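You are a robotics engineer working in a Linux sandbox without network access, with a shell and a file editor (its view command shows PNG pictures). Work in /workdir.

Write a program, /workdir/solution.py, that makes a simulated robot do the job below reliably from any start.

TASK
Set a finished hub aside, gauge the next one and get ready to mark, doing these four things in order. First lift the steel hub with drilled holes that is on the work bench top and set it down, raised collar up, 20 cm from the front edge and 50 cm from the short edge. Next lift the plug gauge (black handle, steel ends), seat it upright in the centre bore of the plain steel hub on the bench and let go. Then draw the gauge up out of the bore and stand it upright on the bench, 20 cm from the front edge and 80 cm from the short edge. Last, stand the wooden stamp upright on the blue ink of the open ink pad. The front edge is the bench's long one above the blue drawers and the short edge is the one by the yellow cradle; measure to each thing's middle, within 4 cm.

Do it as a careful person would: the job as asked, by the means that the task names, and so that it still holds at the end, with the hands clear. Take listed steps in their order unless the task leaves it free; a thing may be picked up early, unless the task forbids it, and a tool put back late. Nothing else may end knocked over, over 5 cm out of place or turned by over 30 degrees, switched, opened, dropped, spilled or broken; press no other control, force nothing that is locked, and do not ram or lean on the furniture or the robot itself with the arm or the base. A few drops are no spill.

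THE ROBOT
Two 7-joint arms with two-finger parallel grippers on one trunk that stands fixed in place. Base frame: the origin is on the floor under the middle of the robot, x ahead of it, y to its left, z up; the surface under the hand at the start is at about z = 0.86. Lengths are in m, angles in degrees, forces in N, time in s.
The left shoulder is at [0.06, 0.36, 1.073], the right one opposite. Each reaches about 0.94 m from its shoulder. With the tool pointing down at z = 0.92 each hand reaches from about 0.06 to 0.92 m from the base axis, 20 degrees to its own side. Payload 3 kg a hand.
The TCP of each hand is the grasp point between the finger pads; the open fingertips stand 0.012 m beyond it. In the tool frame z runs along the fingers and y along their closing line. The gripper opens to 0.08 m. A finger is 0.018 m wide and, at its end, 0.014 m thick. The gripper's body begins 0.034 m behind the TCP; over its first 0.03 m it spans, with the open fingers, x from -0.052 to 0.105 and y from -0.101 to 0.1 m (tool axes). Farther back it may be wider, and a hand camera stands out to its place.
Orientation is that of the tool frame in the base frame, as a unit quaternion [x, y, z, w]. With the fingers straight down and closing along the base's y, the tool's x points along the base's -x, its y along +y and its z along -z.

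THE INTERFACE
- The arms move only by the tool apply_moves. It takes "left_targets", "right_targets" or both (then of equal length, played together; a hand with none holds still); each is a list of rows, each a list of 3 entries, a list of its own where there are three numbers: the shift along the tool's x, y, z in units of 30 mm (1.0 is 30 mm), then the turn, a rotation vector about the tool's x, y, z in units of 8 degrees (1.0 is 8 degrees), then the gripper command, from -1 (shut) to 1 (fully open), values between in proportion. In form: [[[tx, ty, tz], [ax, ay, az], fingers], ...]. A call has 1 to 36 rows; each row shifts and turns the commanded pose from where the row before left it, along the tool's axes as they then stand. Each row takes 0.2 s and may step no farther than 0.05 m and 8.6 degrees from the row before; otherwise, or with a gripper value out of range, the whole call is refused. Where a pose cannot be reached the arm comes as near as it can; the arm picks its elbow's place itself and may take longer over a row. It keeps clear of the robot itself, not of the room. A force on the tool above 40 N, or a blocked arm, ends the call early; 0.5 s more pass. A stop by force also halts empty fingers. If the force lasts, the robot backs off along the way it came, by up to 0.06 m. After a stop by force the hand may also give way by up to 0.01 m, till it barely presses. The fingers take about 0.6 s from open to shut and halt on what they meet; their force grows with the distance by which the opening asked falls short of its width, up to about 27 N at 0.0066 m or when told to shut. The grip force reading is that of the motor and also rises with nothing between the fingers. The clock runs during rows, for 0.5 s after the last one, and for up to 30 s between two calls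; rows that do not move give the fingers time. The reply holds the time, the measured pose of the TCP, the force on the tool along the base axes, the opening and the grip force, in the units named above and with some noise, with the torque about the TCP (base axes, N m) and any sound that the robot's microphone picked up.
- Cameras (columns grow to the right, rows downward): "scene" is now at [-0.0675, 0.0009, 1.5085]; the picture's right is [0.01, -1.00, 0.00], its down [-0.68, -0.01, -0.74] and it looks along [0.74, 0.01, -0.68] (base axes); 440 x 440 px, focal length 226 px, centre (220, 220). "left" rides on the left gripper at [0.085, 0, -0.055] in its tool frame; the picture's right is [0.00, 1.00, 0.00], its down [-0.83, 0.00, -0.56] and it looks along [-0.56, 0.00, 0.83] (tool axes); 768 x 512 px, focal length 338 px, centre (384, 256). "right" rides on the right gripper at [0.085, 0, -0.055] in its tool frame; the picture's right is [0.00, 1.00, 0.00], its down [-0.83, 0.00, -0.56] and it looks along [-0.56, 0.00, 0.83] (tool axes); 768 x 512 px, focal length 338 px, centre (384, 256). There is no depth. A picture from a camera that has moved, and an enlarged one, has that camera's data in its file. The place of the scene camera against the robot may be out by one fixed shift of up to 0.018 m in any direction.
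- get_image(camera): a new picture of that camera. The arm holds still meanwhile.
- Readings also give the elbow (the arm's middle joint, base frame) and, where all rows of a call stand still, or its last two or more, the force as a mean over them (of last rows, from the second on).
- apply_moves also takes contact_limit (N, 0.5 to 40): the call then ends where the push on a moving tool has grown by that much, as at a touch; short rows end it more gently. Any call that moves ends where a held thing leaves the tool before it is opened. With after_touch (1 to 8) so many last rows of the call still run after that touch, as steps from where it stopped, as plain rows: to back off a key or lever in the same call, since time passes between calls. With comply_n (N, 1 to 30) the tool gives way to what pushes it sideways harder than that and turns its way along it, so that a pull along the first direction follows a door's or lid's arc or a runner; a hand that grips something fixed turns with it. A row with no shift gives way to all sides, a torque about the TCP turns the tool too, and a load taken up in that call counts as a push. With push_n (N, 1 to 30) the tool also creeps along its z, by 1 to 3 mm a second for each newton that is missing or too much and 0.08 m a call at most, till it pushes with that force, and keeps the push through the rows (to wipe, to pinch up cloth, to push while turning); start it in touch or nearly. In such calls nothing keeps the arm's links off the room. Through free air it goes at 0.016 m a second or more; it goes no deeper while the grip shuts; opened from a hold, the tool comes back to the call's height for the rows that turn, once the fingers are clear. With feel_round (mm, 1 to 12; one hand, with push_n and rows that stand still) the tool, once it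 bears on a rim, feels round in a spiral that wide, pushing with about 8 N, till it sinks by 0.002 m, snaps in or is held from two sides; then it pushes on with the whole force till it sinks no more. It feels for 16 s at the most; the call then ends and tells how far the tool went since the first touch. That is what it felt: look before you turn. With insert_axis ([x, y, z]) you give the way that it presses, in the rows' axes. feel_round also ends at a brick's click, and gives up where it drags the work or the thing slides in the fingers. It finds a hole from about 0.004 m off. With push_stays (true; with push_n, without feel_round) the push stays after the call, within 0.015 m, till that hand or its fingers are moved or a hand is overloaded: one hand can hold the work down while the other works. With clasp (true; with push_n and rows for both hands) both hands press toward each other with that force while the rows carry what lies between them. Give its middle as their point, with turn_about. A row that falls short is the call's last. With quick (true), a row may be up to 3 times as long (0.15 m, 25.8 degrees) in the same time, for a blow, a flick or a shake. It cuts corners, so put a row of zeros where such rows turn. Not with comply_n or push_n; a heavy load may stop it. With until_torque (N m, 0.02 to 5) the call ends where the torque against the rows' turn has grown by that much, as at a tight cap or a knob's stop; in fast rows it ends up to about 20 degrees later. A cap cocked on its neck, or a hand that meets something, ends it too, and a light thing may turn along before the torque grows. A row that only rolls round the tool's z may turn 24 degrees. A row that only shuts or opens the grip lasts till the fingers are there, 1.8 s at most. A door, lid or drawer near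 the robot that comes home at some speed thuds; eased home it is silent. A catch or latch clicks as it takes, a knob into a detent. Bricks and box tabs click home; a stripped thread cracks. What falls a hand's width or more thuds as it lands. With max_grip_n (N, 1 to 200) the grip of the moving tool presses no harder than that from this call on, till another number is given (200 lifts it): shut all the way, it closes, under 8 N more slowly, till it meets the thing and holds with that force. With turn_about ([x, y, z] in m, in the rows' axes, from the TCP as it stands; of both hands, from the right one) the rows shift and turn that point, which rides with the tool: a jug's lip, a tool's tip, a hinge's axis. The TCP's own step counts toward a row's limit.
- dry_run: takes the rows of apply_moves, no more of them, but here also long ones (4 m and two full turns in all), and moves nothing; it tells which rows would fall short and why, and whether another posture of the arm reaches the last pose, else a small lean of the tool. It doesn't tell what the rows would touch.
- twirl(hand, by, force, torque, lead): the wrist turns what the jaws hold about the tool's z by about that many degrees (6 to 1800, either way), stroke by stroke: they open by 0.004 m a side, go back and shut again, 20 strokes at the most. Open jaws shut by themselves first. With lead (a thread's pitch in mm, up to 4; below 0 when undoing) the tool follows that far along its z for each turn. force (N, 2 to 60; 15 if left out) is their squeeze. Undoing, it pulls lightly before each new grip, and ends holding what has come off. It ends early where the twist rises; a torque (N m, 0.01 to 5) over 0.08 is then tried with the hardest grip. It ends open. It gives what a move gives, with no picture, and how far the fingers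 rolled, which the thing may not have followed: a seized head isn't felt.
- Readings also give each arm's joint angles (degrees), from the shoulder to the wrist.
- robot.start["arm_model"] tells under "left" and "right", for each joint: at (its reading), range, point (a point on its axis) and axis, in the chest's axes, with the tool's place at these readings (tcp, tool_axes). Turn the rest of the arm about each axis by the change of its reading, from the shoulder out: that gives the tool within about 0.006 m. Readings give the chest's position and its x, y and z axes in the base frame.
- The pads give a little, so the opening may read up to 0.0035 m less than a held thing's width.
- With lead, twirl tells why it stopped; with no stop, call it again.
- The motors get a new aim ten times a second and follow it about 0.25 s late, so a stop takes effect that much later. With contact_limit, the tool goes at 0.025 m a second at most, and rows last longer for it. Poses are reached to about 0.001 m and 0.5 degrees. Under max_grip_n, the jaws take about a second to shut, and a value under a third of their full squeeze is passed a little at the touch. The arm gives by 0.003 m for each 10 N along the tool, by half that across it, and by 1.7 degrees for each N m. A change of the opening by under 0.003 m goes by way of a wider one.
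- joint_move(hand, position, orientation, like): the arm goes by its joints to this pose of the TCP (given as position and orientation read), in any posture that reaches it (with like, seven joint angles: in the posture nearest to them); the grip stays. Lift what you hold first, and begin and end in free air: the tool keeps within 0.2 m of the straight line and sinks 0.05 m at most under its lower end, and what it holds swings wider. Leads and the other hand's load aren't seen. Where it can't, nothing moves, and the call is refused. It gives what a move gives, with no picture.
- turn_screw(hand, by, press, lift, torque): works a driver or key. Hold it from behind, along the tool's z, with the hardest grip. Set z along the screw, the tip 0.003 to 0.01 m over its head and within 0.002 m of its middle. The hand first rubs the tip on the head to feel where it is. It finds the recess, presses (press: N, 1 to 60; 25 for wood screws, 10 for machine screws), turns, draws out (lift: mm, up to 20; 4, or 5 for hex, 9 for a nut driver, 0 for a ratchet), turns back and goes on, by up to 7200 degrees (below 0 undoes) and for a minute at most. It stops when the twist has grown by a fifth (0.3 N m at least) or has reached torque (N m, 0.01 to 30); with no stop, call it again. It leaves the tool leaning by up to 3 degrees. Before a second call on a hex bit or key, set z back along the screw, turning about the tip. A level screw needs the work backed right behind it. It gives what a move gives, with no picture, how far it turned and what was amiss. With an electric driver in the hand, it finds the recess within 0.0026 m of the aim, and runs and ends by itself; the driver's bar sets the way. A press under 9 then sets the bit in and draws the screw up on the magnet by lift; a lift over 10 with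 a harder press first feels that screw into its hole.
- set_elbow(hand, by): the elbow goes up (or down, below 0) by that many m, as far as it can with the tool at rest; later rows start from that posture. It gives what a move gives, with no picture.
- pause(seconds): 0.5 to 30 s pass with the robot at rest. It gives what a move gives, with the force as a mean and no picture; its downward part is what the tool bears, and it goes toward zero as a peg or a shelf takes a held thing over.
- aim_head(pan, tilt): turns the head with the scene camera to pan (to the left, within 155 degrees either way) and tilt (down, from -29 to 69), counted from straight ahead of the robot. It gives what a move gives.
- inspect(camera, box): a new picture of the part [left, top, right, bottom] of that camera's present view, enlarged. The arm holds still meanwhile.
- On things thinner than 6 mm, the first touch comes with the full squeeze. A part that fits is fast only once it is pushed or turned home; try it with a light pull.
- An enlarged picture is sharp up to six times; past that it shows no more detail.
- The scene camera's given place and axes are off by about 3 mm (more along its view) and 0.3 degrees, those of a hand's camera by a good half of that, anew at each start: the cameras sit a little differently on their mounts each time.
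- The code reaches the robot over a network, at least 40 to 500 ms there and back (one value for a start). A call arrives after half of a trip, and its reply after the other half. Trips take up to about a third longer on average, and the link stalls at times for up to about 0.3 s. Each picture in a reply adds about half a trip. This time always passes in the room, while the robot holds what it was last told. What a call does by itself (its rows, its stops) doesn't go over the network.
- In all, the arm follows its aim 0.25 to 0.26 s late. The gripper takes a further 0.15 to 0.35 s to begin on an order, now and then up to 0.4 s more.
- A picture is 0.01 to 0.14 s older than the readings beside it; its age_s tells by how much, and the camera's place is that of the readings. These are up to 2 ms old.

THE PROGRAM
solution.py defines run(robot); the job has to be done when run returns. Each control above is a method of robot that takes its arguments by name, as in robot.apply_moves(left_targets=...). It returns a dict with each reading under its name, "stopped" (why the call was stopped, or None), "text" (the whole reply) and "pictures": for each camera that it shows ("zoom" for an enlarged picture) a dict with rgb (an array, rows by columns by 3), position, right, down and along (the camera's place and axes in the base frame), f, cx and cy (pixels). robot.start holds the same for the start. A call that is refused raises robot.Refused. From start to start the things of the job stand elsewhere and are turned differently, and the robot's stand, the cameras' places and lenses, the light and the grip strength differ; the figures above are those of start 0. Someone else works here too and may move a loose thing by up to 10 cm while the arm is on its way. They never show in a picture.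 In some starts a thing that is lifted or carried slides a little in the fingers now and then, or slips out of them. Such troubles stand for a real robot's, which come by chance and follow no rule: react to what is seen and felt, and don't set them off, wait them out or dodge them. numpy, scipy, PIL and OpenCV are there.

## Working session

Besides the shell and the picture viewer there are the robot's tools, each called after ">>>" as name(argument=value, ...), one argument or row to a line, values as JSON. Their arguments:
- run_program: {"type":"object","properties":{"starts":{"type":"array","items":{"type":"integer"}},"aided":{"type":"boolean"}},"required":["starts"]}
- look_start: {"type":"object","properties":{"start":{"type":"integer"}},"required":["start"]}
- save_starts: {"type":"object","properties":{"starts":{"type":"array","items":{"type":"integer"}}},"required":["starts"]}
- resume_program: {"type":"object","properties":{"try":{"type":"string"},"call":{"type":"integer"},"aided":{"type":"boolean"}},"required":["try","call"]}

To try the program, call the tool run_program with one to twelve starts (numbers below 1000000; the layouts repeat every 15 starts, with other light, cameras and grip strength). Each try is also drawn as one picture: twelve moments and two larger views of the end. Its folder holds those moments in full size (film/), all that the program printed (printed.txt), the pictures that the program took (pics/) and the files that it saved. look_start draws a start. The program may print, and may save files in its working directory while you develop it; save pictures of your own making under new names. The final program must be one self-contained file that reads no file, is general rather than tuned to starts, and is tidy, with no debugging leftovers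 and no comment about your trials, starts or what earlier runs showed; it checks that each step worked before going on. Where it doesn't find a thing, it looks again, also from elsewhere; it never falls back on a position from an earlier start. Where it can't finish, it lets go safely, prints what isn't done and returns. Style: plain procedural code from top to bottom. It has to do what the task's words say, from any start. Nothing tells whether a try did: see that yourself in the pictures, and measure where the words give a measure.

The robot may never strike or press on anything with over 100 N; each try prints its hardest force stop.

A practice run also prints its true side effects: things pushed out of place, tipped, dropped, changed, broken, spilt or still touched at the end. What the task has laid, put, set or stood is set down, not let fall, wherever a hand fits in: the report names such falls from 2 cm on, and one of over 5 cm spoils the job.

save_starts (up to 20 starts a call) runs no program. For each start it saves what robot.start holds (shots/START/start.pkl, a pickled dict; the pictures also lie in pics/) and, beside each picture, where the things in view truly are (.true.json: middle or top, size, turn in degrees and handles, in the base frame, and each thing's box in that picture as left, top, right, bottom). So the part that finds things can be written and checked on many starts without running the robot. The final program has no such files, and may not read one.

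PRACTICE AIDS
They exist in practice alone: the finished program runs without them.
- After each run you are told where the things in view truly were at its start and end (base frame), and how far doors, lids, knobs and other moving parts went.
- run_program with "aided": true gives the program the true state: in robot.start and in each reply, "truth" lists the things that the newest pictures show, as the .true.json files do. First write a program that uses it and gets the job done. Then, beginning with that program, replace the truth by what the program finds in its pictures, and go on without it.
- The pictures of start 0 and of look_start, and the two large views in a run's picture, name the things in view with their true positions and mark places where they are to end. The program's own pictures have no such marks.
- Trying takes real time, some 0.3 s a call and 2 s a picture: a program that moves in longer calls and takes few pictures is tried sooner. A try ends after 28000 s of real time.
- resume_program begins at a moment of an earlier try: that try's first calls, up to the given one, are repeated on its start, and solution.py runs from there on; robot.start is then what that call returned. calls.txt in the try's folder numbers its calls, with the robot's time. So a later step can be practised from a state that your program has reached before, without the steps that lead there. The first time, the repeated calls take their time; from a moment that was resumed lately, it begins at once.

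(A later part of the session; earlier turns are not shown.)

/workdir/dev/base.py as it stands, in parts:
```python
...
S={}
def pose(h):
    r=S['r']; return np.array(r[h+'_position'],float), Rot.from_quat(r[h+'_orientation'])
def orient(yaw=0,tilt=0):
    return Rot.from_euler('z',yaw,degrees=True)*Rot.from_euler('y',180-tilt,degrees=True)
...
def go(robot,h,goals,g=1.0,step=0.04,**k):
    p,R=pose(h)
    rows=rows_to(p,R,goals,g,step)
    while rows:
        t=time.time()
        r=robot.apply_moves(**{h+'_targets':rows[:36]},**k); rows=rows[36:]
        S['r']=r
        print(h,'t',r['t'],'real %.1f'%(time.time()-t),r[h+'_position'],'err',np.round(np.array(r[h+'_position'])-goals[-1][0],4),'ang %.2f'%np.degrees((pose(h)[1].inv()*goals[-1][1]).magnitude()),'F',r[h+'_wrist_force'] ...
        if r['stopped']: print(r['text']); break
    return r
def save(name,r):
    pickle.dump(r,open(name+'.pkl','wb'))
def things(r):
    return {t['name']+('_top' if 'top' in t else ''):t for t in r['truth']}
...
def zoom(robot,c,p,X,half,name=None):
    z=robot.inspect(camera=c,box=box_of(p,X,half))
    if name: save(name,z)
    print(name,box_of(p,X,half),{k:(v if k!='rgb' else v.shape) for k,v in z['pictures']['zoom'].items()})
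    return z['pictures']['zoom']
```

View /workdir/dev/v1.png

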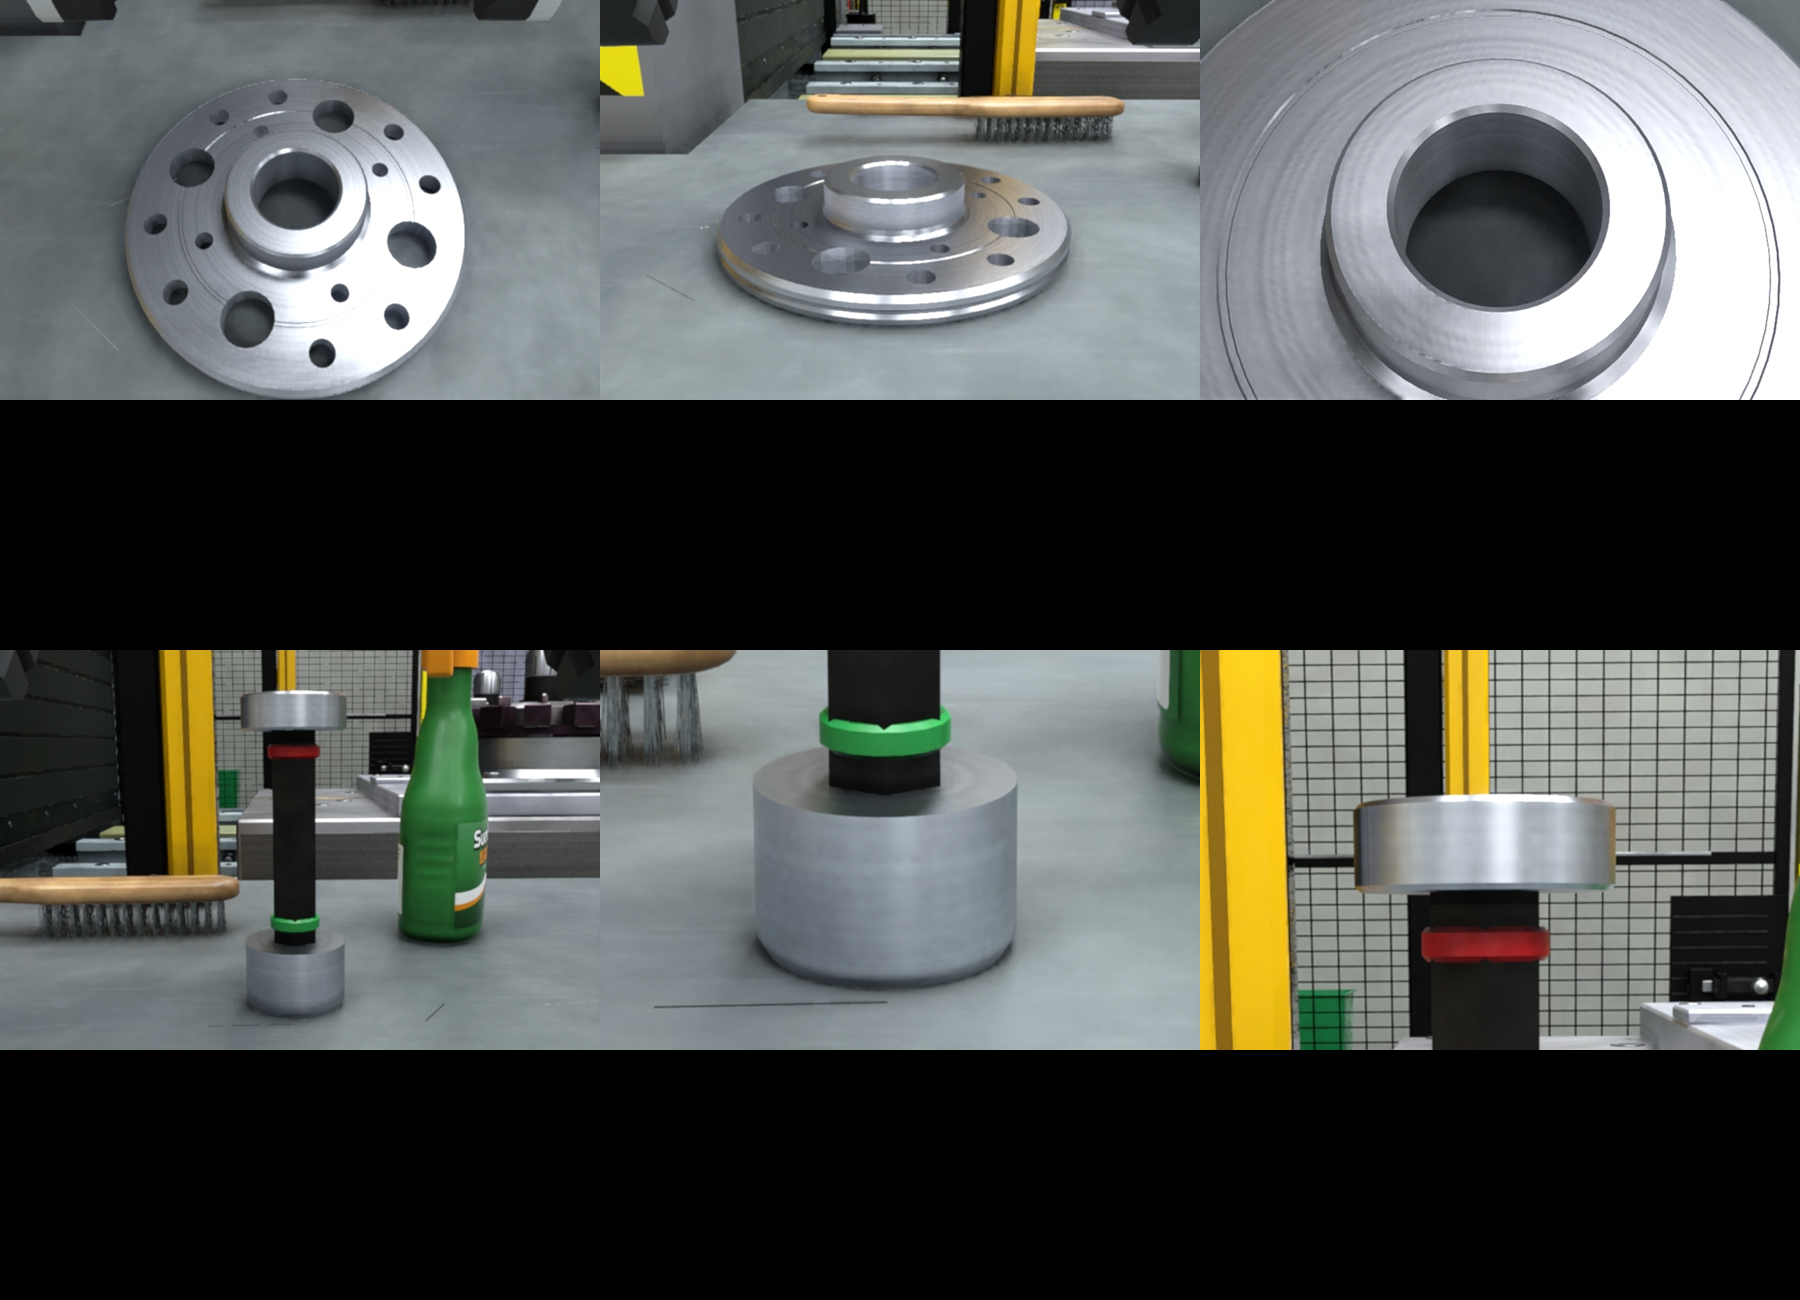

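View /workdir/dev/v2.png

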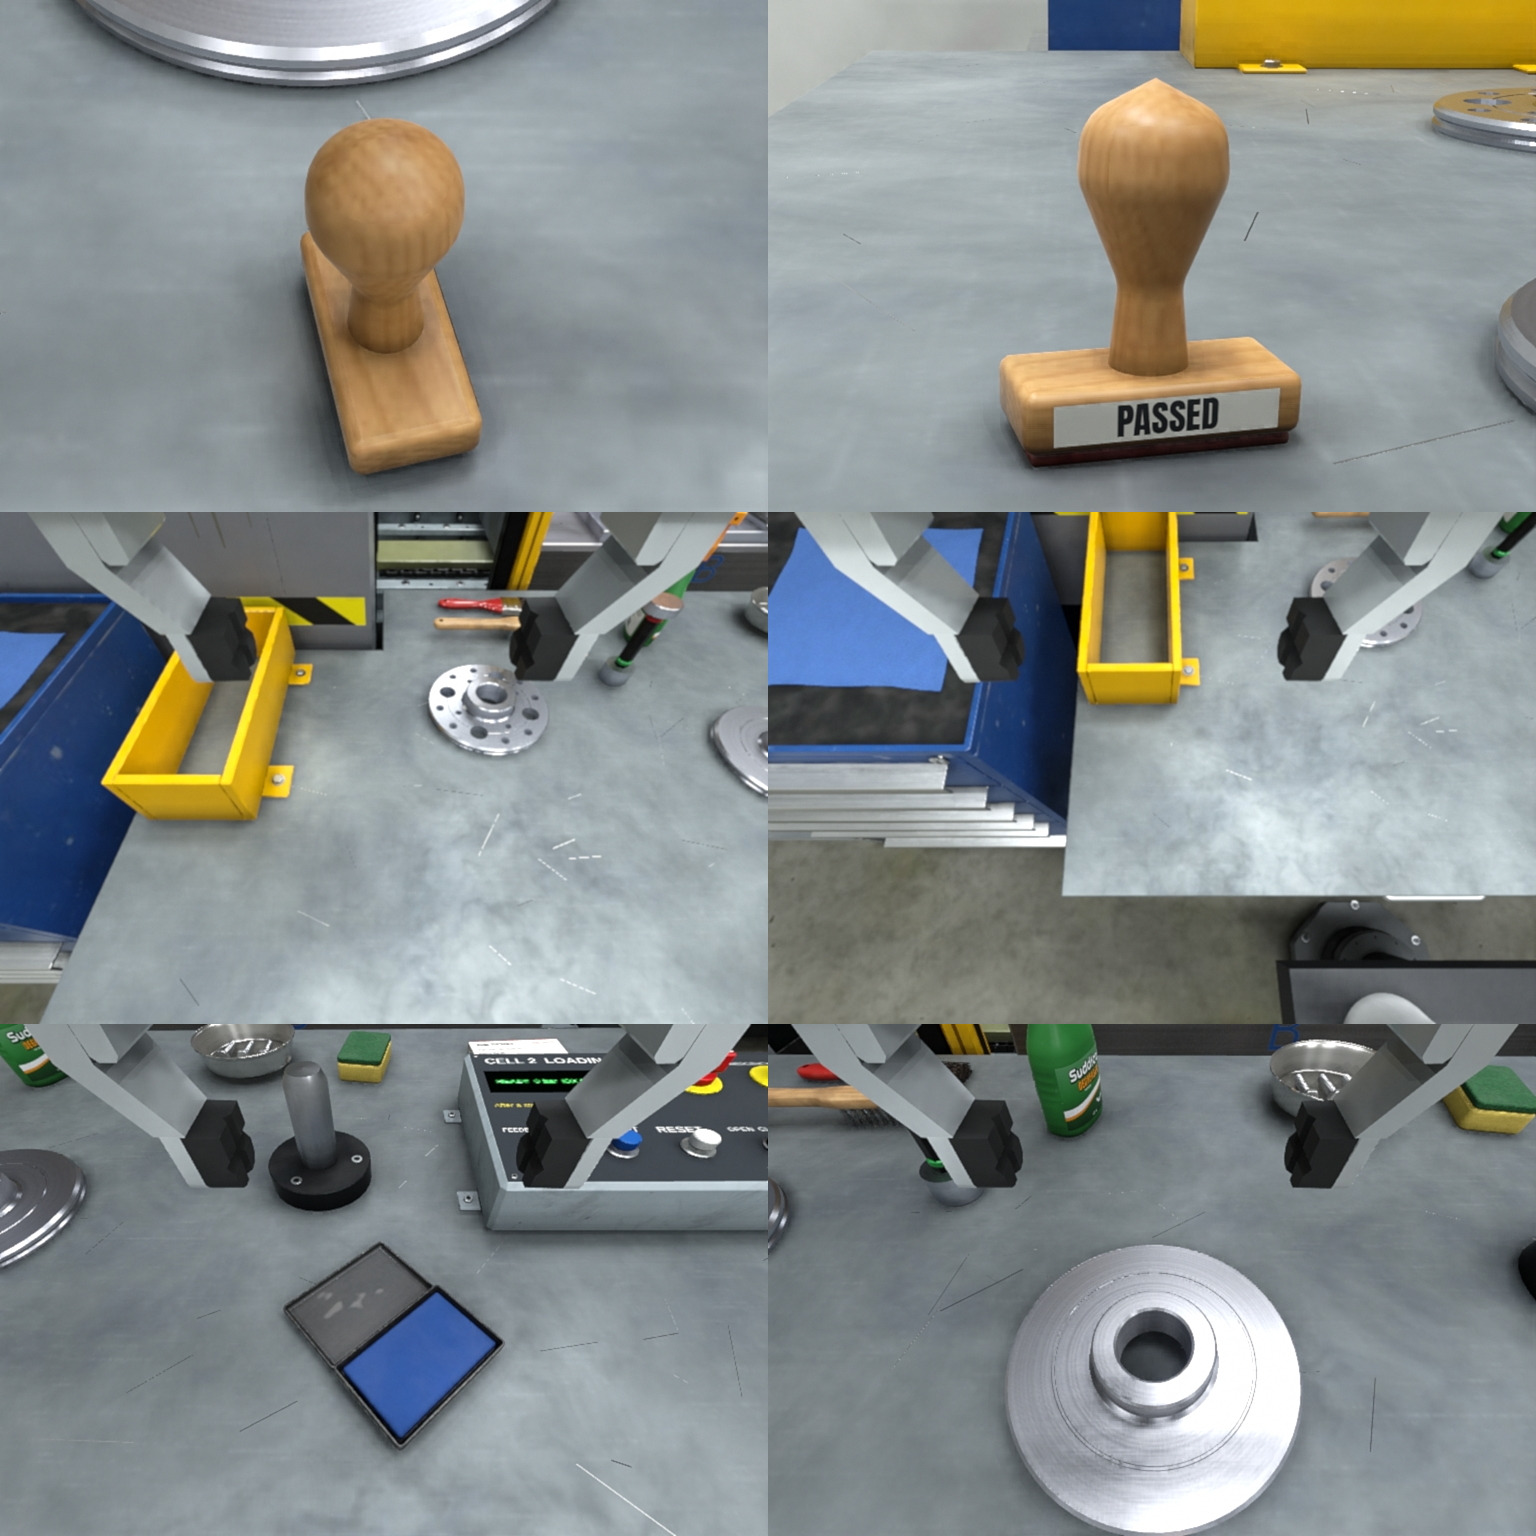

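```bash
cd /workdir; cat > dev/prof.py <<'E'
import numpy as np,pickle,cv2
def P(n): 
    r=pickle.load(open('runs/004_start0/'+n+'.pkl','rb')); return list(r['pictures'].values())[0]
def proj(p,X):
    d=X-p['position']; z=d@p['along']
    return np.stack([p['cx']+p['f']*(d@p['right'])/z,p['cy']+p['f']*(d@p['down'])/z],-1)
def elev(p,c,w,z0,z1,res,up=False):
    v=np.array([*c,0])-p['position']; v[2]=0; v/=np.linalg.norm(v); s=np.array([v[1],-v[0],0])
    a=np.arange(-w,w,res); z=np.arange(z1,z0,-res)
    X=np.array([*c,0])+a[None,:,None]*s+z[:,None,None]*np.array([0,0,1])
    uv=(proj(p,X)-0.5).astype(np.float32)
    im=cv2.remap(p['rgb'],uv[...,0],uv[...,1],cv2.INTER_CUBIC)
    for zz in np.arange(np.ceil(z0*100),z1*100):
        y=int(round((z1-zz/100)/res)); cv2.line(im,(0,y),(im.shape[1],y),(255,0,255),1); cv2.putText(im,'%d'%(zz*10-860),(2,y-2),0,0.4,(255,255,0))
    for aa in np.arange(np.ceil(-w*100),w*100):
        x=int(round((aa/100+w)/res)); cv2.line(im,(x,0),(x,im.shape[0]),(255,0,255),1); cv2.putText(im,'%d'%(aa*10),(x+2,12),0,0.4,(255,255,0))
    return im
ims=[elev(P('a4'),(0.824,0.102),0.035,0.845,0.91,0.00014),elev(P('a5'),(0.824,0.102),0.035,0.955,1.02,0.00014),elev(P('a15'),(0.468,-0.107),0.04,0.85,0.945,0.00016),elev(P('a7'),(0.75,0.333),0.105,0.82,0.92,0.00016)]
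W=np.zeros((1250,1550,3),np.uint8)
x=0
for im in ims[:3]:
    W[:im.shape[0],x:x+im.shape[1]]=im; x+=im.shape[1]+5
im=ims[3]; W[610:610+im.shape[0],:im.shape[1]]=im
cv2.imwrite('dev/v1.png',W[...,::-1])
E
python3 dev/prof.py
```

```text
(no output)
```

View /workdir/dev/v1.png

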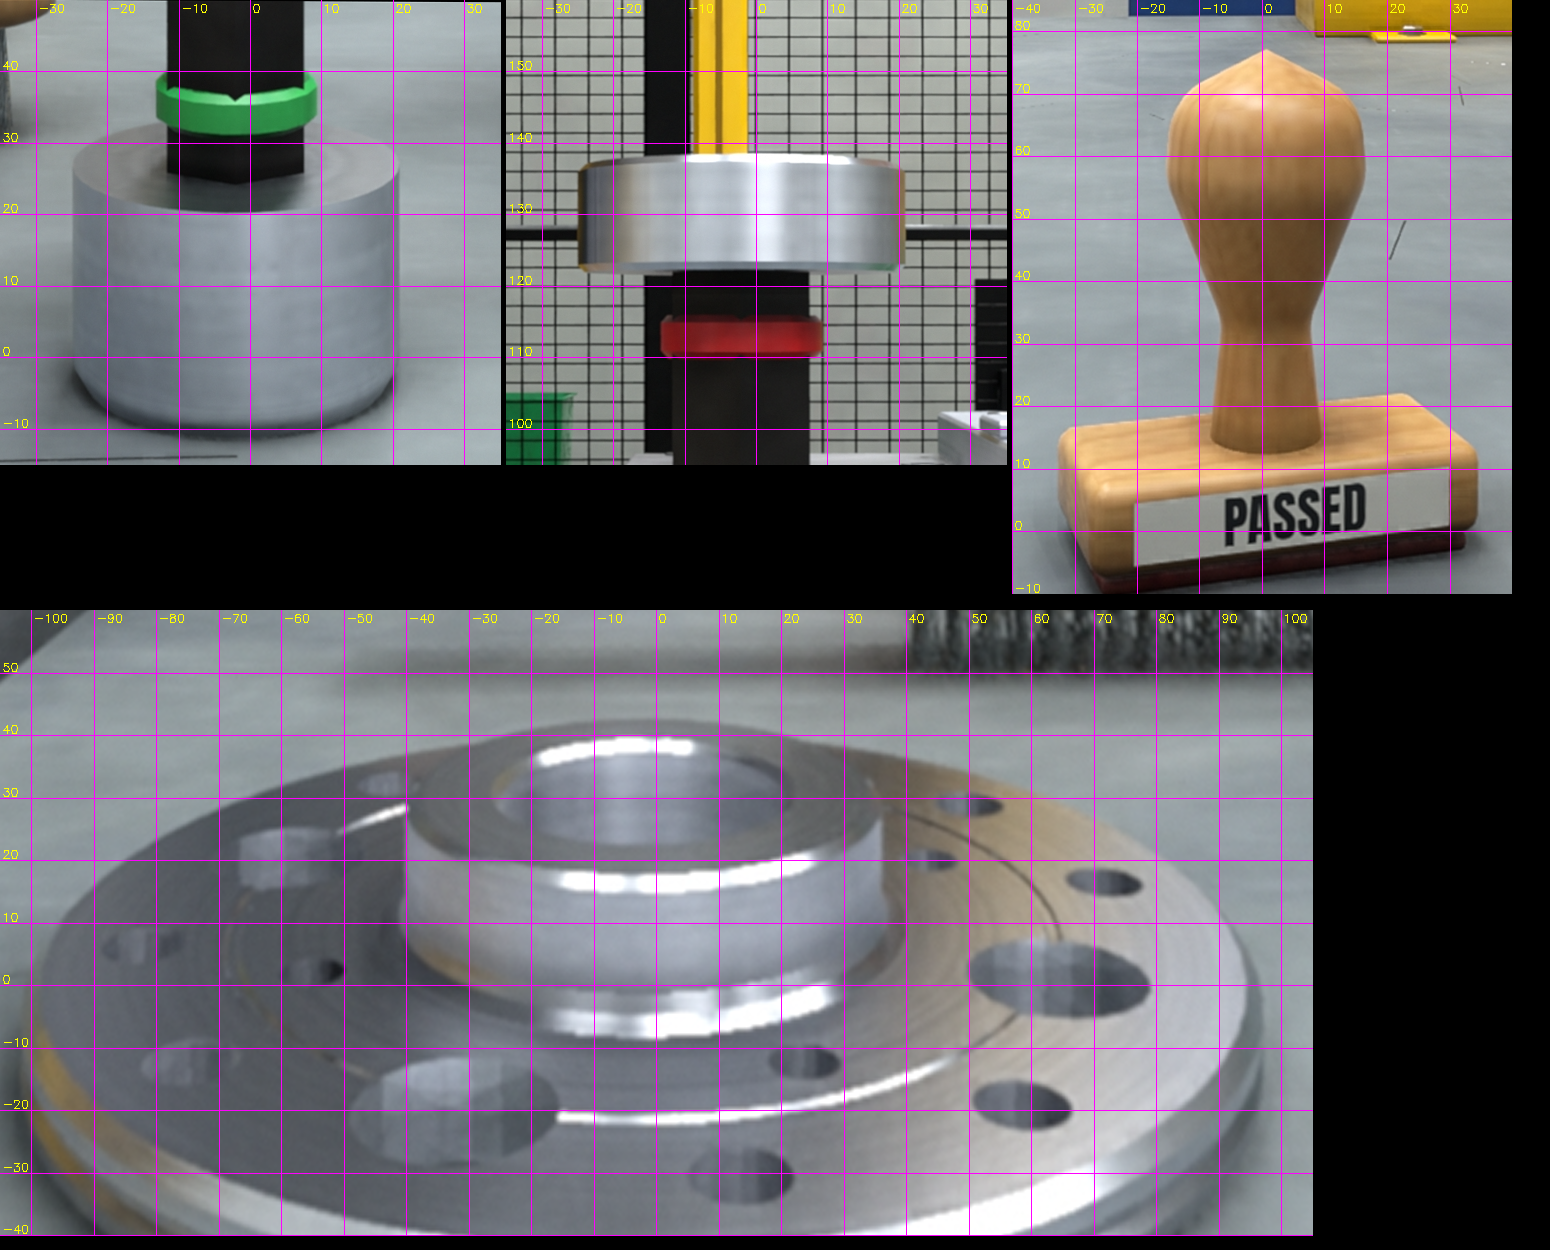

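```bash
cd /workdir; cat >> dev/base.py <<'E'
def hold(robot,h,g,n=2,**k):
    r=robot.apply_moves(**{h+'_targets':[[[0,0,0],[0,0,0],g]]*n},**k); S['r']=r
    print('  hold',r['t'],r[h+'_position'],r[h+'_orientation'],'F',r[h+'_wrist_force'],r.get(h+'_mean force'),'M',r[h+'_moment'],'gap',r[h+'_finger_gap'],r[h+'_grip_force'],r['stopped'],[k for k in r if 'sound' in k or 'hear' in k])
    return r
def wait(robot,h,s=0.5):
    r=robot.pause(seconds=s); S['r']=r
    print('  wait',r['t'],r[h+'_position'],r[h+'_orientation'],'F',r.get(h+'_mean force'),'M',r[h+'_moment'],'gap',r[h+'_finger_gap'],r[h+'_grip_force'])
    return r
def tr(robot,c,name,key):
    r=robot.get_image(camera=c); save(name,r)
    T=things(r)
    for k in key: print('   TRUTH',k,T.get(k))
    return r['pictures'][c]
E
cat dev/base.py > solution.py; cat >> solution.py <<'E'
def run(robot):
    S['r']=robot.start
    h='left'
    go(robot,h,[((0.45,0.5,1.2),orient(0,0))]); wait(robot,h); wait(robot,h); hold(robot,h,1); wait(robot,h)
    go(robot,h,[((0.75,0.333,0.96),orient(0,0))]); hold(robot,h,1); hold(robot,h,1); wait(robot,h)
    go(robot,h,[((0.75,0.333,0.92),orient(0,0))],step=0.01); hold(robot,h,1); tr(robot,h,'b0',['drilled steel hub'])
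    go(robot,h,[((0.75,0.333,0.888),orient(0,0))],step=0.005,contact_limit=8); tr(robot,h,'b1',['drilled steel hub'])
    hold(robot,h,-1,1); hold(robot,h,-1,2); tr(robot,h,'b2',['drilled steel hub'])
    go(robot,h,[((0.75,0.333,0.92),orient(0,0))],g=-1,step=0.008); wait(robot,h); tr(robot,h,'b3',['drilled steel hub'])
    go(robot,h,[((0.47,0.32,0.92),orient(0,0))],g=-1,step=0.025); wait(robot,h); tr(robot,h,'b4',['drilled steel hub'])
    r=go(robot,h,[((0.47,0.32,0.87),orient(0,0))],g=-1,step=0.004,contact_limit=8); wait(robot,h); tr(robot,h,'b5',['drilled steel hub'])
    hold(robot,h,1,1); hold(robot,h,1,2)
    p,R=pose(h)
    go(robot,h,[(p+[0,0,0.2],orient(0,0))]); tr(robot,h,'b6',['drilled steel hub'])
    go(robot,h,[((0.78,0.102,1.08),orient(0,20))]); hold(robot,h,1)
    go(robot,h,[((0.824-0.02,0.102,1.04),orient(0,20))],step=0.02); hold(robot,h,1); tr(robot,h,'b7',['bore plug gauge'])
    go(robot,h,[((0.824,0.102,0.991),orient(0,20))],step=0.01); hold(robot,h,1); tr(robot,h,'b8',['bore plug gauge'])
    hold(robot,h,-1,1); hold(robot,h,-1,2); tr(robot,h,'b9',['bore plug gauge'])
    go(robot,h,[((0.824,0.102,1.06),orient(0,20))],g=-1,step=0.01); wait(robot,h); tr(robot,h,'b10',['bore plug gauge'])
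    go(robot,h,[((0.653,-0.084,1.04),orient(-30,20))],g=-1,step=0.025); wait(robot,h)
    go(robot,h,[((0.653,-0.084,1.035),orient(-30,20))],g=-1,step=0.025); wait(robot,h); p=tr(robot,h,'b11',['bore plug gauge','plain steel hub'])
    zoom(robot,h,p,(0.653,-0.084,0.9),0.05,'b12')
    go(robot,h,[((0.653,-0.084,0.98),orient(-30,20))],g=-1,step=0.003,contact_limit=6); wait(robot,h); p=tr(robot,h,'b13',['bore plug gauge','plain steel hub'])
    hold(robot,h,1,1); hold(robot,h,1,2); tr(robot,h,'b14',['bore plug gauge','plain steel hub'])
    p,R=pose(h)
    go(robot,h,[(p+[0,0,0.08],R)]); tr(robot,h,'b15',['bore plug gauge','plain steel hub'])
    h='right'
    go(robot,h,[((0.468,-0.2,1.1),orient(0,0))])
    go(robot,'left',[((0.5,0.3,1.15),orient(0,0))])
    go(robot,h,[((0.468,-0.107,1.0),orient(14,0))]); hold(robot,h,1)
    go(robot,h,[((0.468,-0.107,0.919),orient(14,0))],step=0.01); hold(robot,h,1); tr(robot,h,'b16',['rubber stamp'])
    hold(robot,h,-1,1); hold(robot,h,-1,2); tr(robot,h,'b17',['rubber stamp'])
    go(robot,h,[((0.468,-0.107,0.97),orient(14,0))],g=-1,step=0.01); wait(robot,h); tr(robot,h,'b18',['rubber stamp'])
    go(robot,h,[((0.493,-0.527,0.96),orient(-48,0))],g=-1,step=0.025); wait(robot,h); tr(robot,h,'b19',['rubber stamp'])
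    go(robot,h,[((0.493,-0.527,0.92),orient(-48,0))],g=-1,step=0.003,contact_limit=3); wait(robot,h); tr(robot,h,'b20',['rubber stamp'])
    hold(robot,h,1,1); hold(robot,h,1,2)
    p,R=pose(h)
    go(robot,h,[(p+[0,0,0.12],R)]); tr(robot,h,'b21',['rubber stamp','ink pad'])
E
```

```text
(no output)
```

>>> run_program(
  starts=[0],
  aided=true,
)

```text
start 0: the program ran to its end; ended at 100 s after 81 calls; force stops 3, the hardest at 40 N; side effects: none; picture: runs/005_start0/film.png
truly, at the start (base frame, m): drilled steel hub middle [0.75, 0.333, 0.877], turned 69.0 degrees; work bench top [0.69, -0.25, 0.86], turned -90.0 degrees; bore plug gauge middle [0.824, 0.102, 0.93], turned 59.0 degrees; hub bore top [0.653, -0.084, 0.86], turned 131.0 degrees; rubber stamp middle [0.468, -0.107, 0.899], turned 14.0 degrees; ink pad top [0.493, -0.527, 0.874], turned -48.0 degrees; plain steel hub middle [0.653, -0.084, 0.877], turned 171.0 degrees; ink pad middle [0.52, -0.503, 0.868], turned -48.0 degrees; left bench drawer middle [0.441, 0.25, 0.731], slid to 0.0 (shut 0.0, open 0.34); small spray bottle trigger middle [0.911, 0.02, 1.04], turned to -0.0 degrees (shut 0.0, open 20.0)
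truly, at the end (base frame, m): drilled steel hub middle [0.713, 0.33, 0.877], turned 67.0 degrees; work bench top [0.69, -0.25, 0.86], turned -90.0 degrees; bore plug gauge middle [0.653, -0.084, 0.93], turned 29.0 degrees; hub bore top [0.653, -0.084, 0.86], turned 131.0 degrees; rubber stamp middle [0.492, -0.526, 0.913], turned -49.0 degrees; ink pad top [0.493, -0.527, 0.874], turned -48.0 degrees; ink pad middle [0.52, -0.503, 0.868], turned -48.0 degrees; feeder index button middle [0.675, -0.645, 0.93], slid to -0.0 (shut 0.0, open 0.004); mark button middle [0.675, -0.718, 0.93], slid to -0.0 (shut 0.0, open 0.004); right bench drawer middle [0.441, -0.47, 0.731], slid to 0.0 (shut 0.0, open 0.34); reset button middle [0.675, -0.788, 0.93], slid to -0.0 (shut 0.0, open 0.004); fixture clamp switch middle [0.675, -0.865, 0.934], turned to 0.0 degrees (shut 0.0, open 90.0); left bench drawer middle [0.441, 0.25, 0.731], slid to 0.0 (shut 0.0, open 0.34)
truly, parts that move: left bench drawer slides from 0 (shut) to 340 (open) mm: 0 at the start, 0 to 0 on the way, 0 at the end; small spray bottle trigger turns from 0 (shut) to 20 (open) degrees: -0 at the start, -0 to -0 on the way, -0 at the end; right bench drawer slides from 0 (shut) to 340 (open) mm: 0 at the start, 0 to 0 on the way, 0 at the end; fixture clamp switch turns from 0 (shut) to 90 (open) degrees: 0 at the start, 0 to 0 on the way, 0 at the end; main switch turns from 0 (shut) to 90 (open) degrees: 90 at the start, 90 to 90 on the way, 90 at the end; feeder index button slides from 0 (shut) to 4 (open) mm: -0 at the start, -0 to -0 on the way, -0 at the end; mark button slides from 0 (shut) to 4 (open) mm: -0 at the start, -0 to -0 on the way, -0 at the end; reset button slides from 0 (shut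) to 4 (open) mm: -0 at the start, -0 to -0 on the way, -0 at the end
0.078], 'yaw': -48.0, 'tilt': 1, 'foot_top_z': [0.9, 0.979], 'handles': [[0.491, -0.527, 0.962]]}
right t 95.0 real 4.4 [0.4937, -0.5268, 0.933] err [0.0007 0.0002 0.013 ] ang 0.15 F [-0.1, -0.6, 0.6] gap 0.0301 26.9 stopped in row 11 (right hand): the force on the tool changed by as much as was asked; the commanded pose now lies on the row's line, as far along as the tool got []
t: 95.0
left_position: [0.499, 0.3025, 1.1518]
left_orientation: [0.002, 1.0, 0.0, -0.001]
left_wrist_force: [0.8, 0.3, 0.2]
left_moment: [0.0, 0.0, 0.03]
left_finger_gap: 0.0799
left_grip_force: 0.1
left_joint angles: [5.6, -20.9, 1.6, 128.7, 0.6, 72.3, 6.8]
left_elbow: [0.0242, 0.3628, 1.4025]
right_position: [0.4937, -0.5268, 0.933]
right_orientation: [0.406, 0.914, 0.001, 0.0]
right_wrist_force: [-0.1, -0.6, 0.6]
right_moment: [0.04, -0.05, 0.01]
right_finger_gap: 0.0301
right_grip_force: 26.9
right_joint angles: [-9.8, -1.5, -11.3, 143.3, -0.3, 38.0, 27.0]
right_elbow: [0.127, -0.3874, 1.3914]
right joints allow a turn about the tool's z of: [90.0, -230.0]
chest position: [0.0002, -0.0001, 1.073]
chest axes: [[1.0, 0.0, 0.0], [0.0, 1.0, 0.0], [0.0, 0.0, 1.0]]
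head pan, tilt: [0.5, 42.5]
stops so far: 3, the hardest at 40 N
stopped in row 11 (right hand): the force on the tool changed by as much as was asked; the commanded pose now lies on the row's line, as far along as the tool got
  wait 96.2 [0.4937, -0.5268, 0.933] [0.406, 0.914, 0.001, 0.0] F [0.33, 0.12, 0.36] M [0.0, -0.03, -0.01] gap 0.0301 27.3
   TRUTH rubber stamp {'name': 'rubber stamp', 'centre': [0.493, -0.526, 0.913], 'size': [0.062, 0.032, 0.078], 'yaw': -48.0, 'tilt': 1, 'foot_top_z': [0.874, 0.952], 'handles': [[0.493, -0.526, 0.935]]}
  hold 97.8 [0.4936, -0.5268, 0.9329] [0.409, 0.912, 0.001, 0.001] F [-0.8, 0.2, 0.3] [0.05, 0.21, 0.0] M [-0.04, -0.02, 0.02] gap 0.0797 0.1 None []
  hold 98.8 [0.4936, -0.5268, 0.9329] [0.409, 0.912, 0.001, 0.001] F [0.1, -0.7, -0.6] [-0.25, -0.02, -0.09] M [0.0, -0.01, 0.0] gap 0.0797 0.1 None []
right t 100.0 real 1.1 [0.4954, -0.5267, 1.0549] err [0.0018 0.0001 0.002 ] ang 0.00 F [-0.1, 0.6, 0.6] gap 0.0797 0.1 None []
   TRUTH rubber stamp {'name': 'rubber stamp', 'centre': [0.492, -0.526, 0.913], 'size': [0.062, 0.032, 0.078], 'yaw': -49.0, 'tilt': 0, 'foot_top_z': [0.874, 0.952], 'handles': [[0.492, -0.526, 0.935]]}
   TRUTH ink pad {'name': 'ink pad', 'centre': [0.52, -0.503, 0.868], 'size': [0.11, 0.144, 0.016], 'yaw': -48.0, 'tilt': 0, 'foot_top_z': [0.86, 0.876]}
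```

```bash
cd /workdir/runs/005_start0; grep -vE '^(left_|right_|chest|head|t:|left joints|right joints)' printed.txt | sed -E "s/'size': \[[^]]*\], //; s/'name': '[^']*', //" | cut -c1-250
```

```text
left t 2.2 real 2.6 [0.4491, 0.5002, 1.2006] err [-0.0009  0.0002  0.0006] ang 0.26 F [0.5, -0.5, -0.5] gap 0.0801 0.0 None []
  wait 3.4 [0.4492, 0.4997, 1.2004] [0.0, 1.0, 0.0, 0.0] F [-0.14, 0.22, -0.17] M [0.02, -0.02, -0.03] gap 0.0801 0.0
  wait 4.5 [0.4492, 0.4998, 1.2004] [0.0, 1.0, 0.0, 0.0] F [-0.18, 0.17, -0.31] M [-0.01, 0.04, -0.02] gap 0.0801 0.0
  hold 5.6 [0.4492, 0.4998, 1.2004] [0.0, 1.0, 0.0, 0.0] F [0.2, 0.2, 0.2] [-0.23, 0.35, -0.06] M [0.02, -0.03, 0.01] gap 0.0801 0.1 None []
  wait 6.7 [0.4492, 0.4997, 1.2004] [0.0, 1.0, 0.0, 0.0] F [0.29, -0.15, -0.07] M [0.01, -0.01, -0.02] gap 0.0801 0.1
left t 9.6 real 2.9 [0.7499, 0.3328, 0.9596] err [-0.0001 -0.0002 -0.0004] ang 0.16 F [-0.2, -0.3, -0.3] gap 0.0801 0.1 None []
  hold 10.6 [0.7496, 0.3332, 0.9592] [0.0, 1.0, 0.0, 0.0] F [0.7, -1.0, -0.8] [-0.2, -0.02, -0.12] M [0.03, -0.02, 0.0] gap 0.0801 0.2 None []
  hold 11.6 [0.7495, 0.3333, 0.9592] [0.0, 1.0, 0.0, 0.0] F [0.0, -0.9, 0.3] [-0.15, 0.11, 0.01] M [0.01, 0.0, -0.05] gap 0.0801 0.1 None []
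  wait 12.7 [0.7495, 0.3333, 0.9592] [0.0, 1.0, 0.0, 0.0] F [0.02, 0.17, -0.17] M [0.0, 0.0, 0.01] gap 0.0801 0.0
left t 14.2 real 1.4 [0.7508, 0.3329, 0.9202] err [ 0.0008 -0.0001  0.0002] ang 0.00 F [-0.2, 0.3, 0.5] gap 0.0801 0.0 None []
  hold 15.2 [0.7509, 0.333, 0.9199] [0.0, 1.0, 0.0, 0.0] F [0.1, 0.8, 0.6] [-0.54, 0.17, -0.06] M [-0.02, 0.0, 0.03] gap 0.0801 0.1 None []
   TRUTH drilled steel hub {'centre': [0.75, 0.333, 0.877], 'yaw': 69.0, 'tilt': 0, 'foot_top_z': [0.86, 0.894]}
left t 17.4 real 2.1 [0.7502, 0.3329, 0.8877] err [ 0.0002 -0.0001 -0.0003] ang 0.00 F [0.1, -0.6, -0.5] gap 0.0801 0.2 None []
   TRUTH drilled steel hub {'centre': [0.75, 0.333, 0.877], 'yaw': 69.0, 'tilt': 0, 'foot_top_z': [0.86, 0.894]}
  hold 19.4 [0.75, 0.3327, 0.8881] [0.0, 1.0, 0.0, 0.0] F [-0.7, 0.1, 0.9] [0.08, -0.3, 0.24] M [-0.06, -0.2, -0.01] gap 0.0757 27.3 None []
  hold 20.4 [0.75, 0.3327, 0.8881] [0.0, 1.0, 0.0, 0.0] F [-0.5, 0.2, 1.1] [0.16, -0.28, 0.39] M [0.06, 0.19, 0.06] gap 0.0757 26.9 None []
   TRUTH drilled steel hub {'centre': [0.75, 0.333, 0.877], 'yaw': 69.0, 'tilt': 0, 'foot_top_z': [0.86, 0.894]}
left t 22.2 real 2.9 [0.7512, 0.334, 0.9091] err [ 0.0012  0.001  -0.0109] ang 0.26 F [-0.5, 1.3, -0.8] gap 0.0562 0.0 stopped in row 4 (left hand): the force on the tool passed its limit at 40 N (the readings are from after the stop); the commanded 
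stops so far: 1, the hardest at 40 N
stopped in row 4 (left hand): the force on the tool passed its limit at 40 N (the readings are from after the stop); the commanded pose is now the measured one
  wait 23.5 [0.7493, 0.3334, 0.907] [0.0, 1.0, 0.002, -0.003] F [0.21, 0.06, 0.0] M [-0.01, -0.02, -0.03] gap 0.0 20.8
   TRUTH drilled steel hub {'centre': [0.751, 0.333, 0.877], 'yaw': 67.0, 'tilt': 0, 'foot_top_z': [0.86, 0.894]}
left t 26.7 real 3.8 [0.4704, 0.3198, 0.9182] err [ 0.0004 -0.0002 -0.0018] ang 0.26 F [0.4, 0.4, -1.0] gap 0.0 21.2 None []
  wait 27.8 [0.4703, 0.3197, 0.9182] [0.0, 1.0, 0.002, -0.001] F [0.0, 0.1, 0.32] M [0.0, 0.02, 0.03] gap 0.0 21.3
   TRUTH drilled steel hub {'centre': [0.713, 0.33, 0.877], 'yaw': 67.0, 'tilt': 0, 'foot_top_z': [0.86, 0.894]}
left t 31.2 real 3.2 [0.4706, 0.3203, 0.8725] err [0.0006 0.0003 0.0025] ang 0.26 F [0.3, 0.3, 3.0] gap 0.0 20.8 None []
  wait 32.4 [0.4706, 0.3203, 0.8725] [0.0, 1.0, -0.001, 0.002] F [0.03, 0.37, 3.17] M [0.08, 0.01, -0.01] gap 0.0 20.6
   TRUTH drilled steel hub {'centre': [0.713, 0.33, 0.877], 'yaw': 67.0, 'tilt': 0, 'foot_top_z': [0.86, 0.894]}
  hold 33.9 [0.4703, 0.3203, 0.8725] [0.0, 1.0, 0.0, 0.001] F [-1.4, -0.2, -0.7] [0.07, 0.23, 5.07] M [0.02, -0.04, 0.01] gap 0.0388 0.4 stopped in row 1 (left hand): the force on the tool passed its limit at 40 N (the readings are from after the sto
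  hold 36.2 [0.4704, 0.3204, 0.8726] [0.0, 1.0, 0.0, 0.002] F [0.3, 0.5, -0.5] [-0.04, -0.01, 0.14] M [-0.02, -0.01, -0.02] gap 0.0796 0.0 None []
left t 37.9 real 1.7 [0.4686, 0.3194, 1.0722] err [-0.0018 -0.001  -0.0004] ang 0.23 F [-0.6, -0.5, 0.0] gap 0.0796 0.0 None []
   TRUTH drilled steel hub {'centre': [0.713, 0.33, 0.877], 'yaw': 67.0, 'tilt': 0, 'foot_top_z': [0.86, 0.894]}
left t 41.6 real 3.5 [0.782, 0.1037, 1.0809] err [0.002  0.0017 0.0009] ang 0.24 F [-0.6, -0.4, 0.4] gap 0.0796 0.1 None []
  hold 43.4 [0.7819, 0.1023, 1.0796] [0.0, 0.985, 0.002, 0.173] F [-0.3, -0.1, -0.1] [0.03, 0.07, -0.09] M [-0.01, -0.01, 0.01] gap 0.0796 0.0 None []
left t 44.6 real 1.5 [0.8036, 0.1014, 1.0395] err [-0.0004 -0.0006 -0.0005] ang 0.27 F [0.5, -0.2, 0.7] gap 0.0796 0.1 None []
  hold 45.6 [0.8042, 0.1016, 1.039] [-0.001, 0.985, -0.002, 0.172] F [0.7, -0.2, -0.5] [-0.03, -0.06, -0.16] M [0.03, 0.0, 0.01] gap 0.0796 0.2 None []
   TRUTH bore plug gauge {'centre': [0.824, 0.102, 0.93], 'yaw': 59.0, 'tilt': 0, 'foot_top_z': [0.86, 1.0]}
left t 47.6 real 1.8 [0.8231, 0.1022, 0.9915] err [-0.0009  0.0002  0.0005] ang 0.50 F [-0.2, -0.2, 0.8] gap 0.0796 0.1 None []
  hold 48.7 [0.8235, 0.1029, 0.9908] [0.002, 0.985, 0.0, 0.174] F [0.8, 1.0, 0.0] [-0.06, -0.01, 0.06] M [0.01, 0.0, -0.02] gap 0.0796 0.1 None []
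   TRUTH bore plug gauge {'centre': [0.824, 0.102, 0.93], 'yaw': 59.0, 'tilt': 0, 'foot_top_z': [0.86, 1.0]}
  hold 50.6 [0.8236, 0.1023, 0.9909] [0.002, 0.985, 0.002, 0.173] F [0.7, -0.5, -0.8] [0.1, -0.56, 0.09] M [0.05, -0.04, 0.0] gap 0.0461 27.0 None []
  hold 51.6 [0.8236, 0.1024, 0.9909] [0.002, 0.985, 0.002, 0.173] F [0.3, -1.2, 0.0] [0.23, -0.97, -0.19] M [0.03, 0.01, -0.07] gap 0.0461 26.9 None []
   TRUTH bore plug gauge {'centre': [0.824, 0.102, 0.93], 'yaw': 59.0, 'tilt': 0, 'foot_top_z': [0.86, 1.0]}
left t 54.0 real 3.8 [0.8231, 0.1033, 1.0609] err [-0.0009  0.0013  0.0009] ang 0.43 F [0.0, 0.1, -8.2] gap 0.0461 26.8 None []
  wait 55.1 [0.8236, 0.1033, 1.0606] [0.002, 0.984, -0.001, 0.176] F [-0.01, -0.18, -8.03] M [0.02, -0.01, 0.01] gap 0.0461 27.1
   TRUTH bore plug gauge {'centre': [0.824, 0.103, 1.0], 'yaw': 59.0, 'tilt': 1, 'foot_top_z': [0.929, 1.07]}
left t 58.2 real 4.8 [0.6536, -0.0839, 1.0416] err [0.0006 0.0001 0.0016] ang 0.58 F [0.3, 1.3, -8.0] gap 0.0461 26.5 None []
  wait 59.3 [0.6529, -0.0851, 1.0419] [0.251, 0.952, -0.047, 0.166] F [0.03, 0.04, -7.52] M [0.02, 0.01, -0.03] gap 0.0461 26.5
left t 60.1 real 2.0 [0.6531, -0.0843, 1.0347] err [ 0.0001 -0.0003 -0.0003] ang 0.18 F [-0.4, 0.1, -7.0] gap 0.0461 27.0 None []
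  wait 61.3 [0.6527, -0.0842, 1.0351] [0.256, 0.951, -0.045, 0.169] F [0.09, -0.05, -7.81] M [0.01, 0.01, 0.01] gap 0.0461 26.5
   TRUTH bore plug gauge {'centre': [0.653, -0.085, 0.974], 'yaw': 29.0, 'tilt': 0, 'foot_top_z': [0.904, 1.045]}
   TRUTH plain steel hub {'centre': [0.653, -0.084, 0.877], 'yaw': 171.0, 'tilt': 0, 'foot_top_z': [0.86, 0.894]}
b12 [282, 20, 479, 218] {'position': array([ 0.5679, -0.0335,  1.0562]), 'right': array([0.5008, 0.8655, 0.0028]), 'down': array([ 0.5036, -0.294 ,  0.8124]), 'along': array([ 0.704 , -0.4054, -0.5832]), 'f': 875.0, 'cx': 393.1, 'cy': 610.3, 'age_s':
left t 65.4 real 6.8 [0.653, -0.0837, 0.9954] err [0.     0.0003 0.0154] ang 0.18 F [-1.3, 0.4, -8.7] gap 0.0461 27.0 stopped in row 15 (left hand): the force on the tool changed by as much as was asked; the commanded pose now lies on the row's line,
stops so far: 2, the hardest at 40 N
stopped in row 15 (left hand): the force on the tool changed by as much as was asked; the commanded pose now lies on the row's line, as far along as the tool got
  wait 66.6 [0.653, -0.0837, 0.9954] [0.256, 0.951, -0.044, 0.168] F [-1.51, -0.51, -9.41] M [0.04, 0.0, -0.04] gap 0.0461 27.2
   TRUTH bore plug gauge {'centre': [0.653, -0.084, 0.934], 'yaw': 29.0, 'tilt': 0, 'foot_top_z': [0.864, 1.005]}
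   TRUTH plain steel hub {'centre': [0.653, -0.084, 0.877], 'yaw': 171.0, 'tilt': 0, 'foot_top_z': [0.86, 0.894]}
  hold 68.0 [0.6538, -0.083, 0.9973] [0.255, 0.951, -0.044, 0.169] F [-0.3, 0.6, 0.7] [-0.98, 0.09, -3.11] M [0.02, 0.03, 0.01] gap 0.0799 0.2 None []
  hold 69.0 [0.6536, -0.0831, 0.9968] [0.255, 0.951, -0.044, 0.168] F [-0.3, 0.3, -0.3] [0.05, 0.2, -0.01] M [0.01, 0.0, 0.03] gap 0.0799 0.1 None []
   TRUTH bore plug gauge {'centre': [0.653, -0.084, 0.93], 'yaw': 29.0, 'tilt': 0, 'foot_top_z': [0.86, 1.0]}
   TRUTH plain steel hub {'centre': [0.653, -0.084, 0.877], 'yaw': 171.0, 'tilt': 0, 'foot_top_z': [0.86, 0.894]}
left t 70.5 real 1.4 [0.6548, -0.0798, 1.0622] err [ 0.0012  0.0033 -0.0146] ang 0.41 F [0.3, 0.0, -0.5] gap 0.0799 0.0 stopped in row 2 (right hand): the force on the tool passed its limit at 40 N (the readings are from after the stop); the commande
stops so far: 3, the hardest at 40 N
stopped in row 2 (right hand): the force on the tool passed its limit at 40 N (the readings are from after the stop); the commanded pose is now the measured one
   TRUTH bore plug gauge {'centre': [0.653, -0.084, 0.93], 'yaw': 29.0, 'tilt': 0, 'foot_top_z': [0.86, 1.0]}
   TRUTH plain steel hub {'centre': [0.653, -0.084, 0.877], 'yaw': 171.0, 'tilt': 0, 'foot_top_z': [0.86, 0.894]}
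right t 71.7 real 1.5 [0.4991, -0.201, 1.1091] err [ 0.0311 -0.001   0.0091] ang 0.56 F [-0.2, -0.1, -0.7] gap 0.0798 0.1 None []
left t 74.5 real 2.9 [0.4989, 0.302, 1.1513] err [-0.0011  0.002   0.0013] ang 0.53 F [0.3, -0.6, 0.1] gap 0.0799 0.0 None []
right t 76.0 real 1.6 [0.4678, -0.1078, 0.9998] err [-0.0002 -0.0008 -0.0002] ang 0.61 F [0.0, 0.2, 0.7] gap 0.0798 0.0 None []
  hold 77.0 [0.4678, -0.108, 0.9996] [-0.124, 0.992, 0.004, -0.003] F [-0.8, 0.6, 1.0] [-0.23, -0.05, 0.26] M [-0.04, -0.01, 0.0] gap 0.0798 0.1 None []
right t 79.4 real 2.2 [0.4686, -0.1055, 0.9192] err [0.0006 0.0015 0.0002] ang 0.57 F [-0.5, 0.9, -0.7] gap 0.0798 0.1 None []
  hold 80.5 [0.4687, -0.1055, 0.9189] [-0.124, 0.992, -0.002, 0.004] F [1.0, -1.1, -0.1] [-0.06, 0.05, 0.04] M [0.03, 0.03, 0.0] gap 0.0798 0.1 None []
   TRUTH rubber stamp {'centre': [0.468, -0.107, 0.899], 'yaw': 14.0, 'tilt': 0, 'foot_top_z': [0.86, 0.938], 'handles': [[0.468, -0.107, 0.921]]}
  hold 82.3 [0.4687, -0.1055, 0.9189] [-0.124, 0.992, -0.002, 0.004] F [0.8, 0.0, 0.7] [-0.08, 0.02, -0.09] M [-0.02, -0.01, 0.02] gap 0.0301 26.8 None []
  hold 83.4 [0.4687, -0.1055, 0.9189] [-0.124, 0.992, -0.002, 0.004] F [0.2, 0.5, 0.6] [-0.11, 0.29, -0.03] M [0.0, 0.0, -0.02] gap 0.0301 27.5 None []
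   TRUTH rubber stamp {'centre': [0.468, -0.106, 0.899], 'yaw': 14.0, 'tilt': 1, 'foot_top_z': [0.86, 0.938], 'handles': [[0.468, -0.106, 0.921]]}
right t 85.4 real 2.8 [0.4681, -0.107, 0.9692] err [ 0.0001  0.     -0.0008] ang 0.47 F [-0.8, -0.7, -0.9] gap 0.0301 26.6 None []
  wait 86.5 [0.468, -0.1069, 0.9689] [-0.119, 0.993, -0.001, -0.001] F [-0.1, -0.02, -0.52] M [0.01, 0.0, 0.0] gap 0.0301 27.1
   TRUTH rubber stamp {'centre': [0.467, -0.108, 0.949], 'yaw': 13.0, 'tilt': 1, 'foot_top_z': [0.91, 0.989], 'handles': [[0.467, -0.107, 0.971]]}
right t 90.8 real 4.4 [0.4926, -0.5275, 0.9596] err [-0.0004 -0.0005 -0.0004] ang 0.48 F [-0.3, -0.1, -0.7] gap 0.0301 26.7 None []
  wait 91.9 [0.4925, -0.5277, 0.9595] [0.406, 0.914, -0.001, -0.003] F [-0.02, -0.02, -0.64] M [0.04, 0.02, 0.03] gap 0.0301 27.2
   TRUTH rubber stamp {'centre': [0.491, -0.527, 0.94], 'yaw': -48.0, 'tilt': 1, 'foot_top_z': [0.9, 0.979], 'handles': [[0.491, -0.527, 0.962]]}
right t 95.0 real 4.4 [0.4937, -0.5268, 0.933] err [0.0007 0.0002 0.013 ] ang 0.15 F [-0.1, -0.6, 0.6] gap 0.0301 26.9 stopped in row 11 (right hand): the force on the tool changed by as much as was asked; the commanded pose now lies on the row's lin
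stops so far: 3, the hardest at 40 N
stopped in row 11 (right hand): the force on the tool changed by as much as was asked; the commanded pose now lies on the row's line, as far along as the tool got
  wait 96.2 [0.4937, -0.5268, 0.933] [0.406, 0.914, 0.001, 0.0] F [0.33, 0.12, 0.36] M [0.0, -0.03, -0.01] gap 0.0301 27.3
   TRUTH rubber stamp {'centre': [0.493, -0.526, 0.913], 'yaw': -48.0, 'tilt': 1, 'foot_top_z': [0.874, 0.952], 'handles': [[0.493, -0.526, 0.935]]}
  hold 97.8 [0.4936, -0.5268, 0.9329] [0.409, 0.912, 0.001, 0.001] F [-0.8, 0.2, 0.3] [0.05, 0.21, 0.0] M [-0.04, -0.02, 0.02] gap 0.0797 0.1 None []
  hold 98.8 [0.4936, -0.5268, 0.9329] [0.409, 0.912, 0.001, 0.001] F [0.1, -0.7, -0.6] [-0.25, -0.02, -0.09] M [0.0, -0.01, 0.0] gap 0.0797 0.1 None []
right t 100.0 real 1.1 [0.4954, -0.5267, 1.0549] err [0.0018 0.0001 0.002 ] ang 0.00 F [-0.1, 0.6, 0.6] gap 0.0797 0.1 None []
   TRUTH rubber stamp {'centre': [0.492, -0.526, 0.913], 'yaw': -49.0, 'tilt': 0, 'foot_top_z': [0.874, 0.952], 'handles': [[0.492, -0.526, 0.935]]}
   TRUTH ink pad {'centre': [0.52, -0.503, 0.868], 'yaw': -48.0, 'tilt': 0, 'foot_top_z': [0.86, 0.876]}
```

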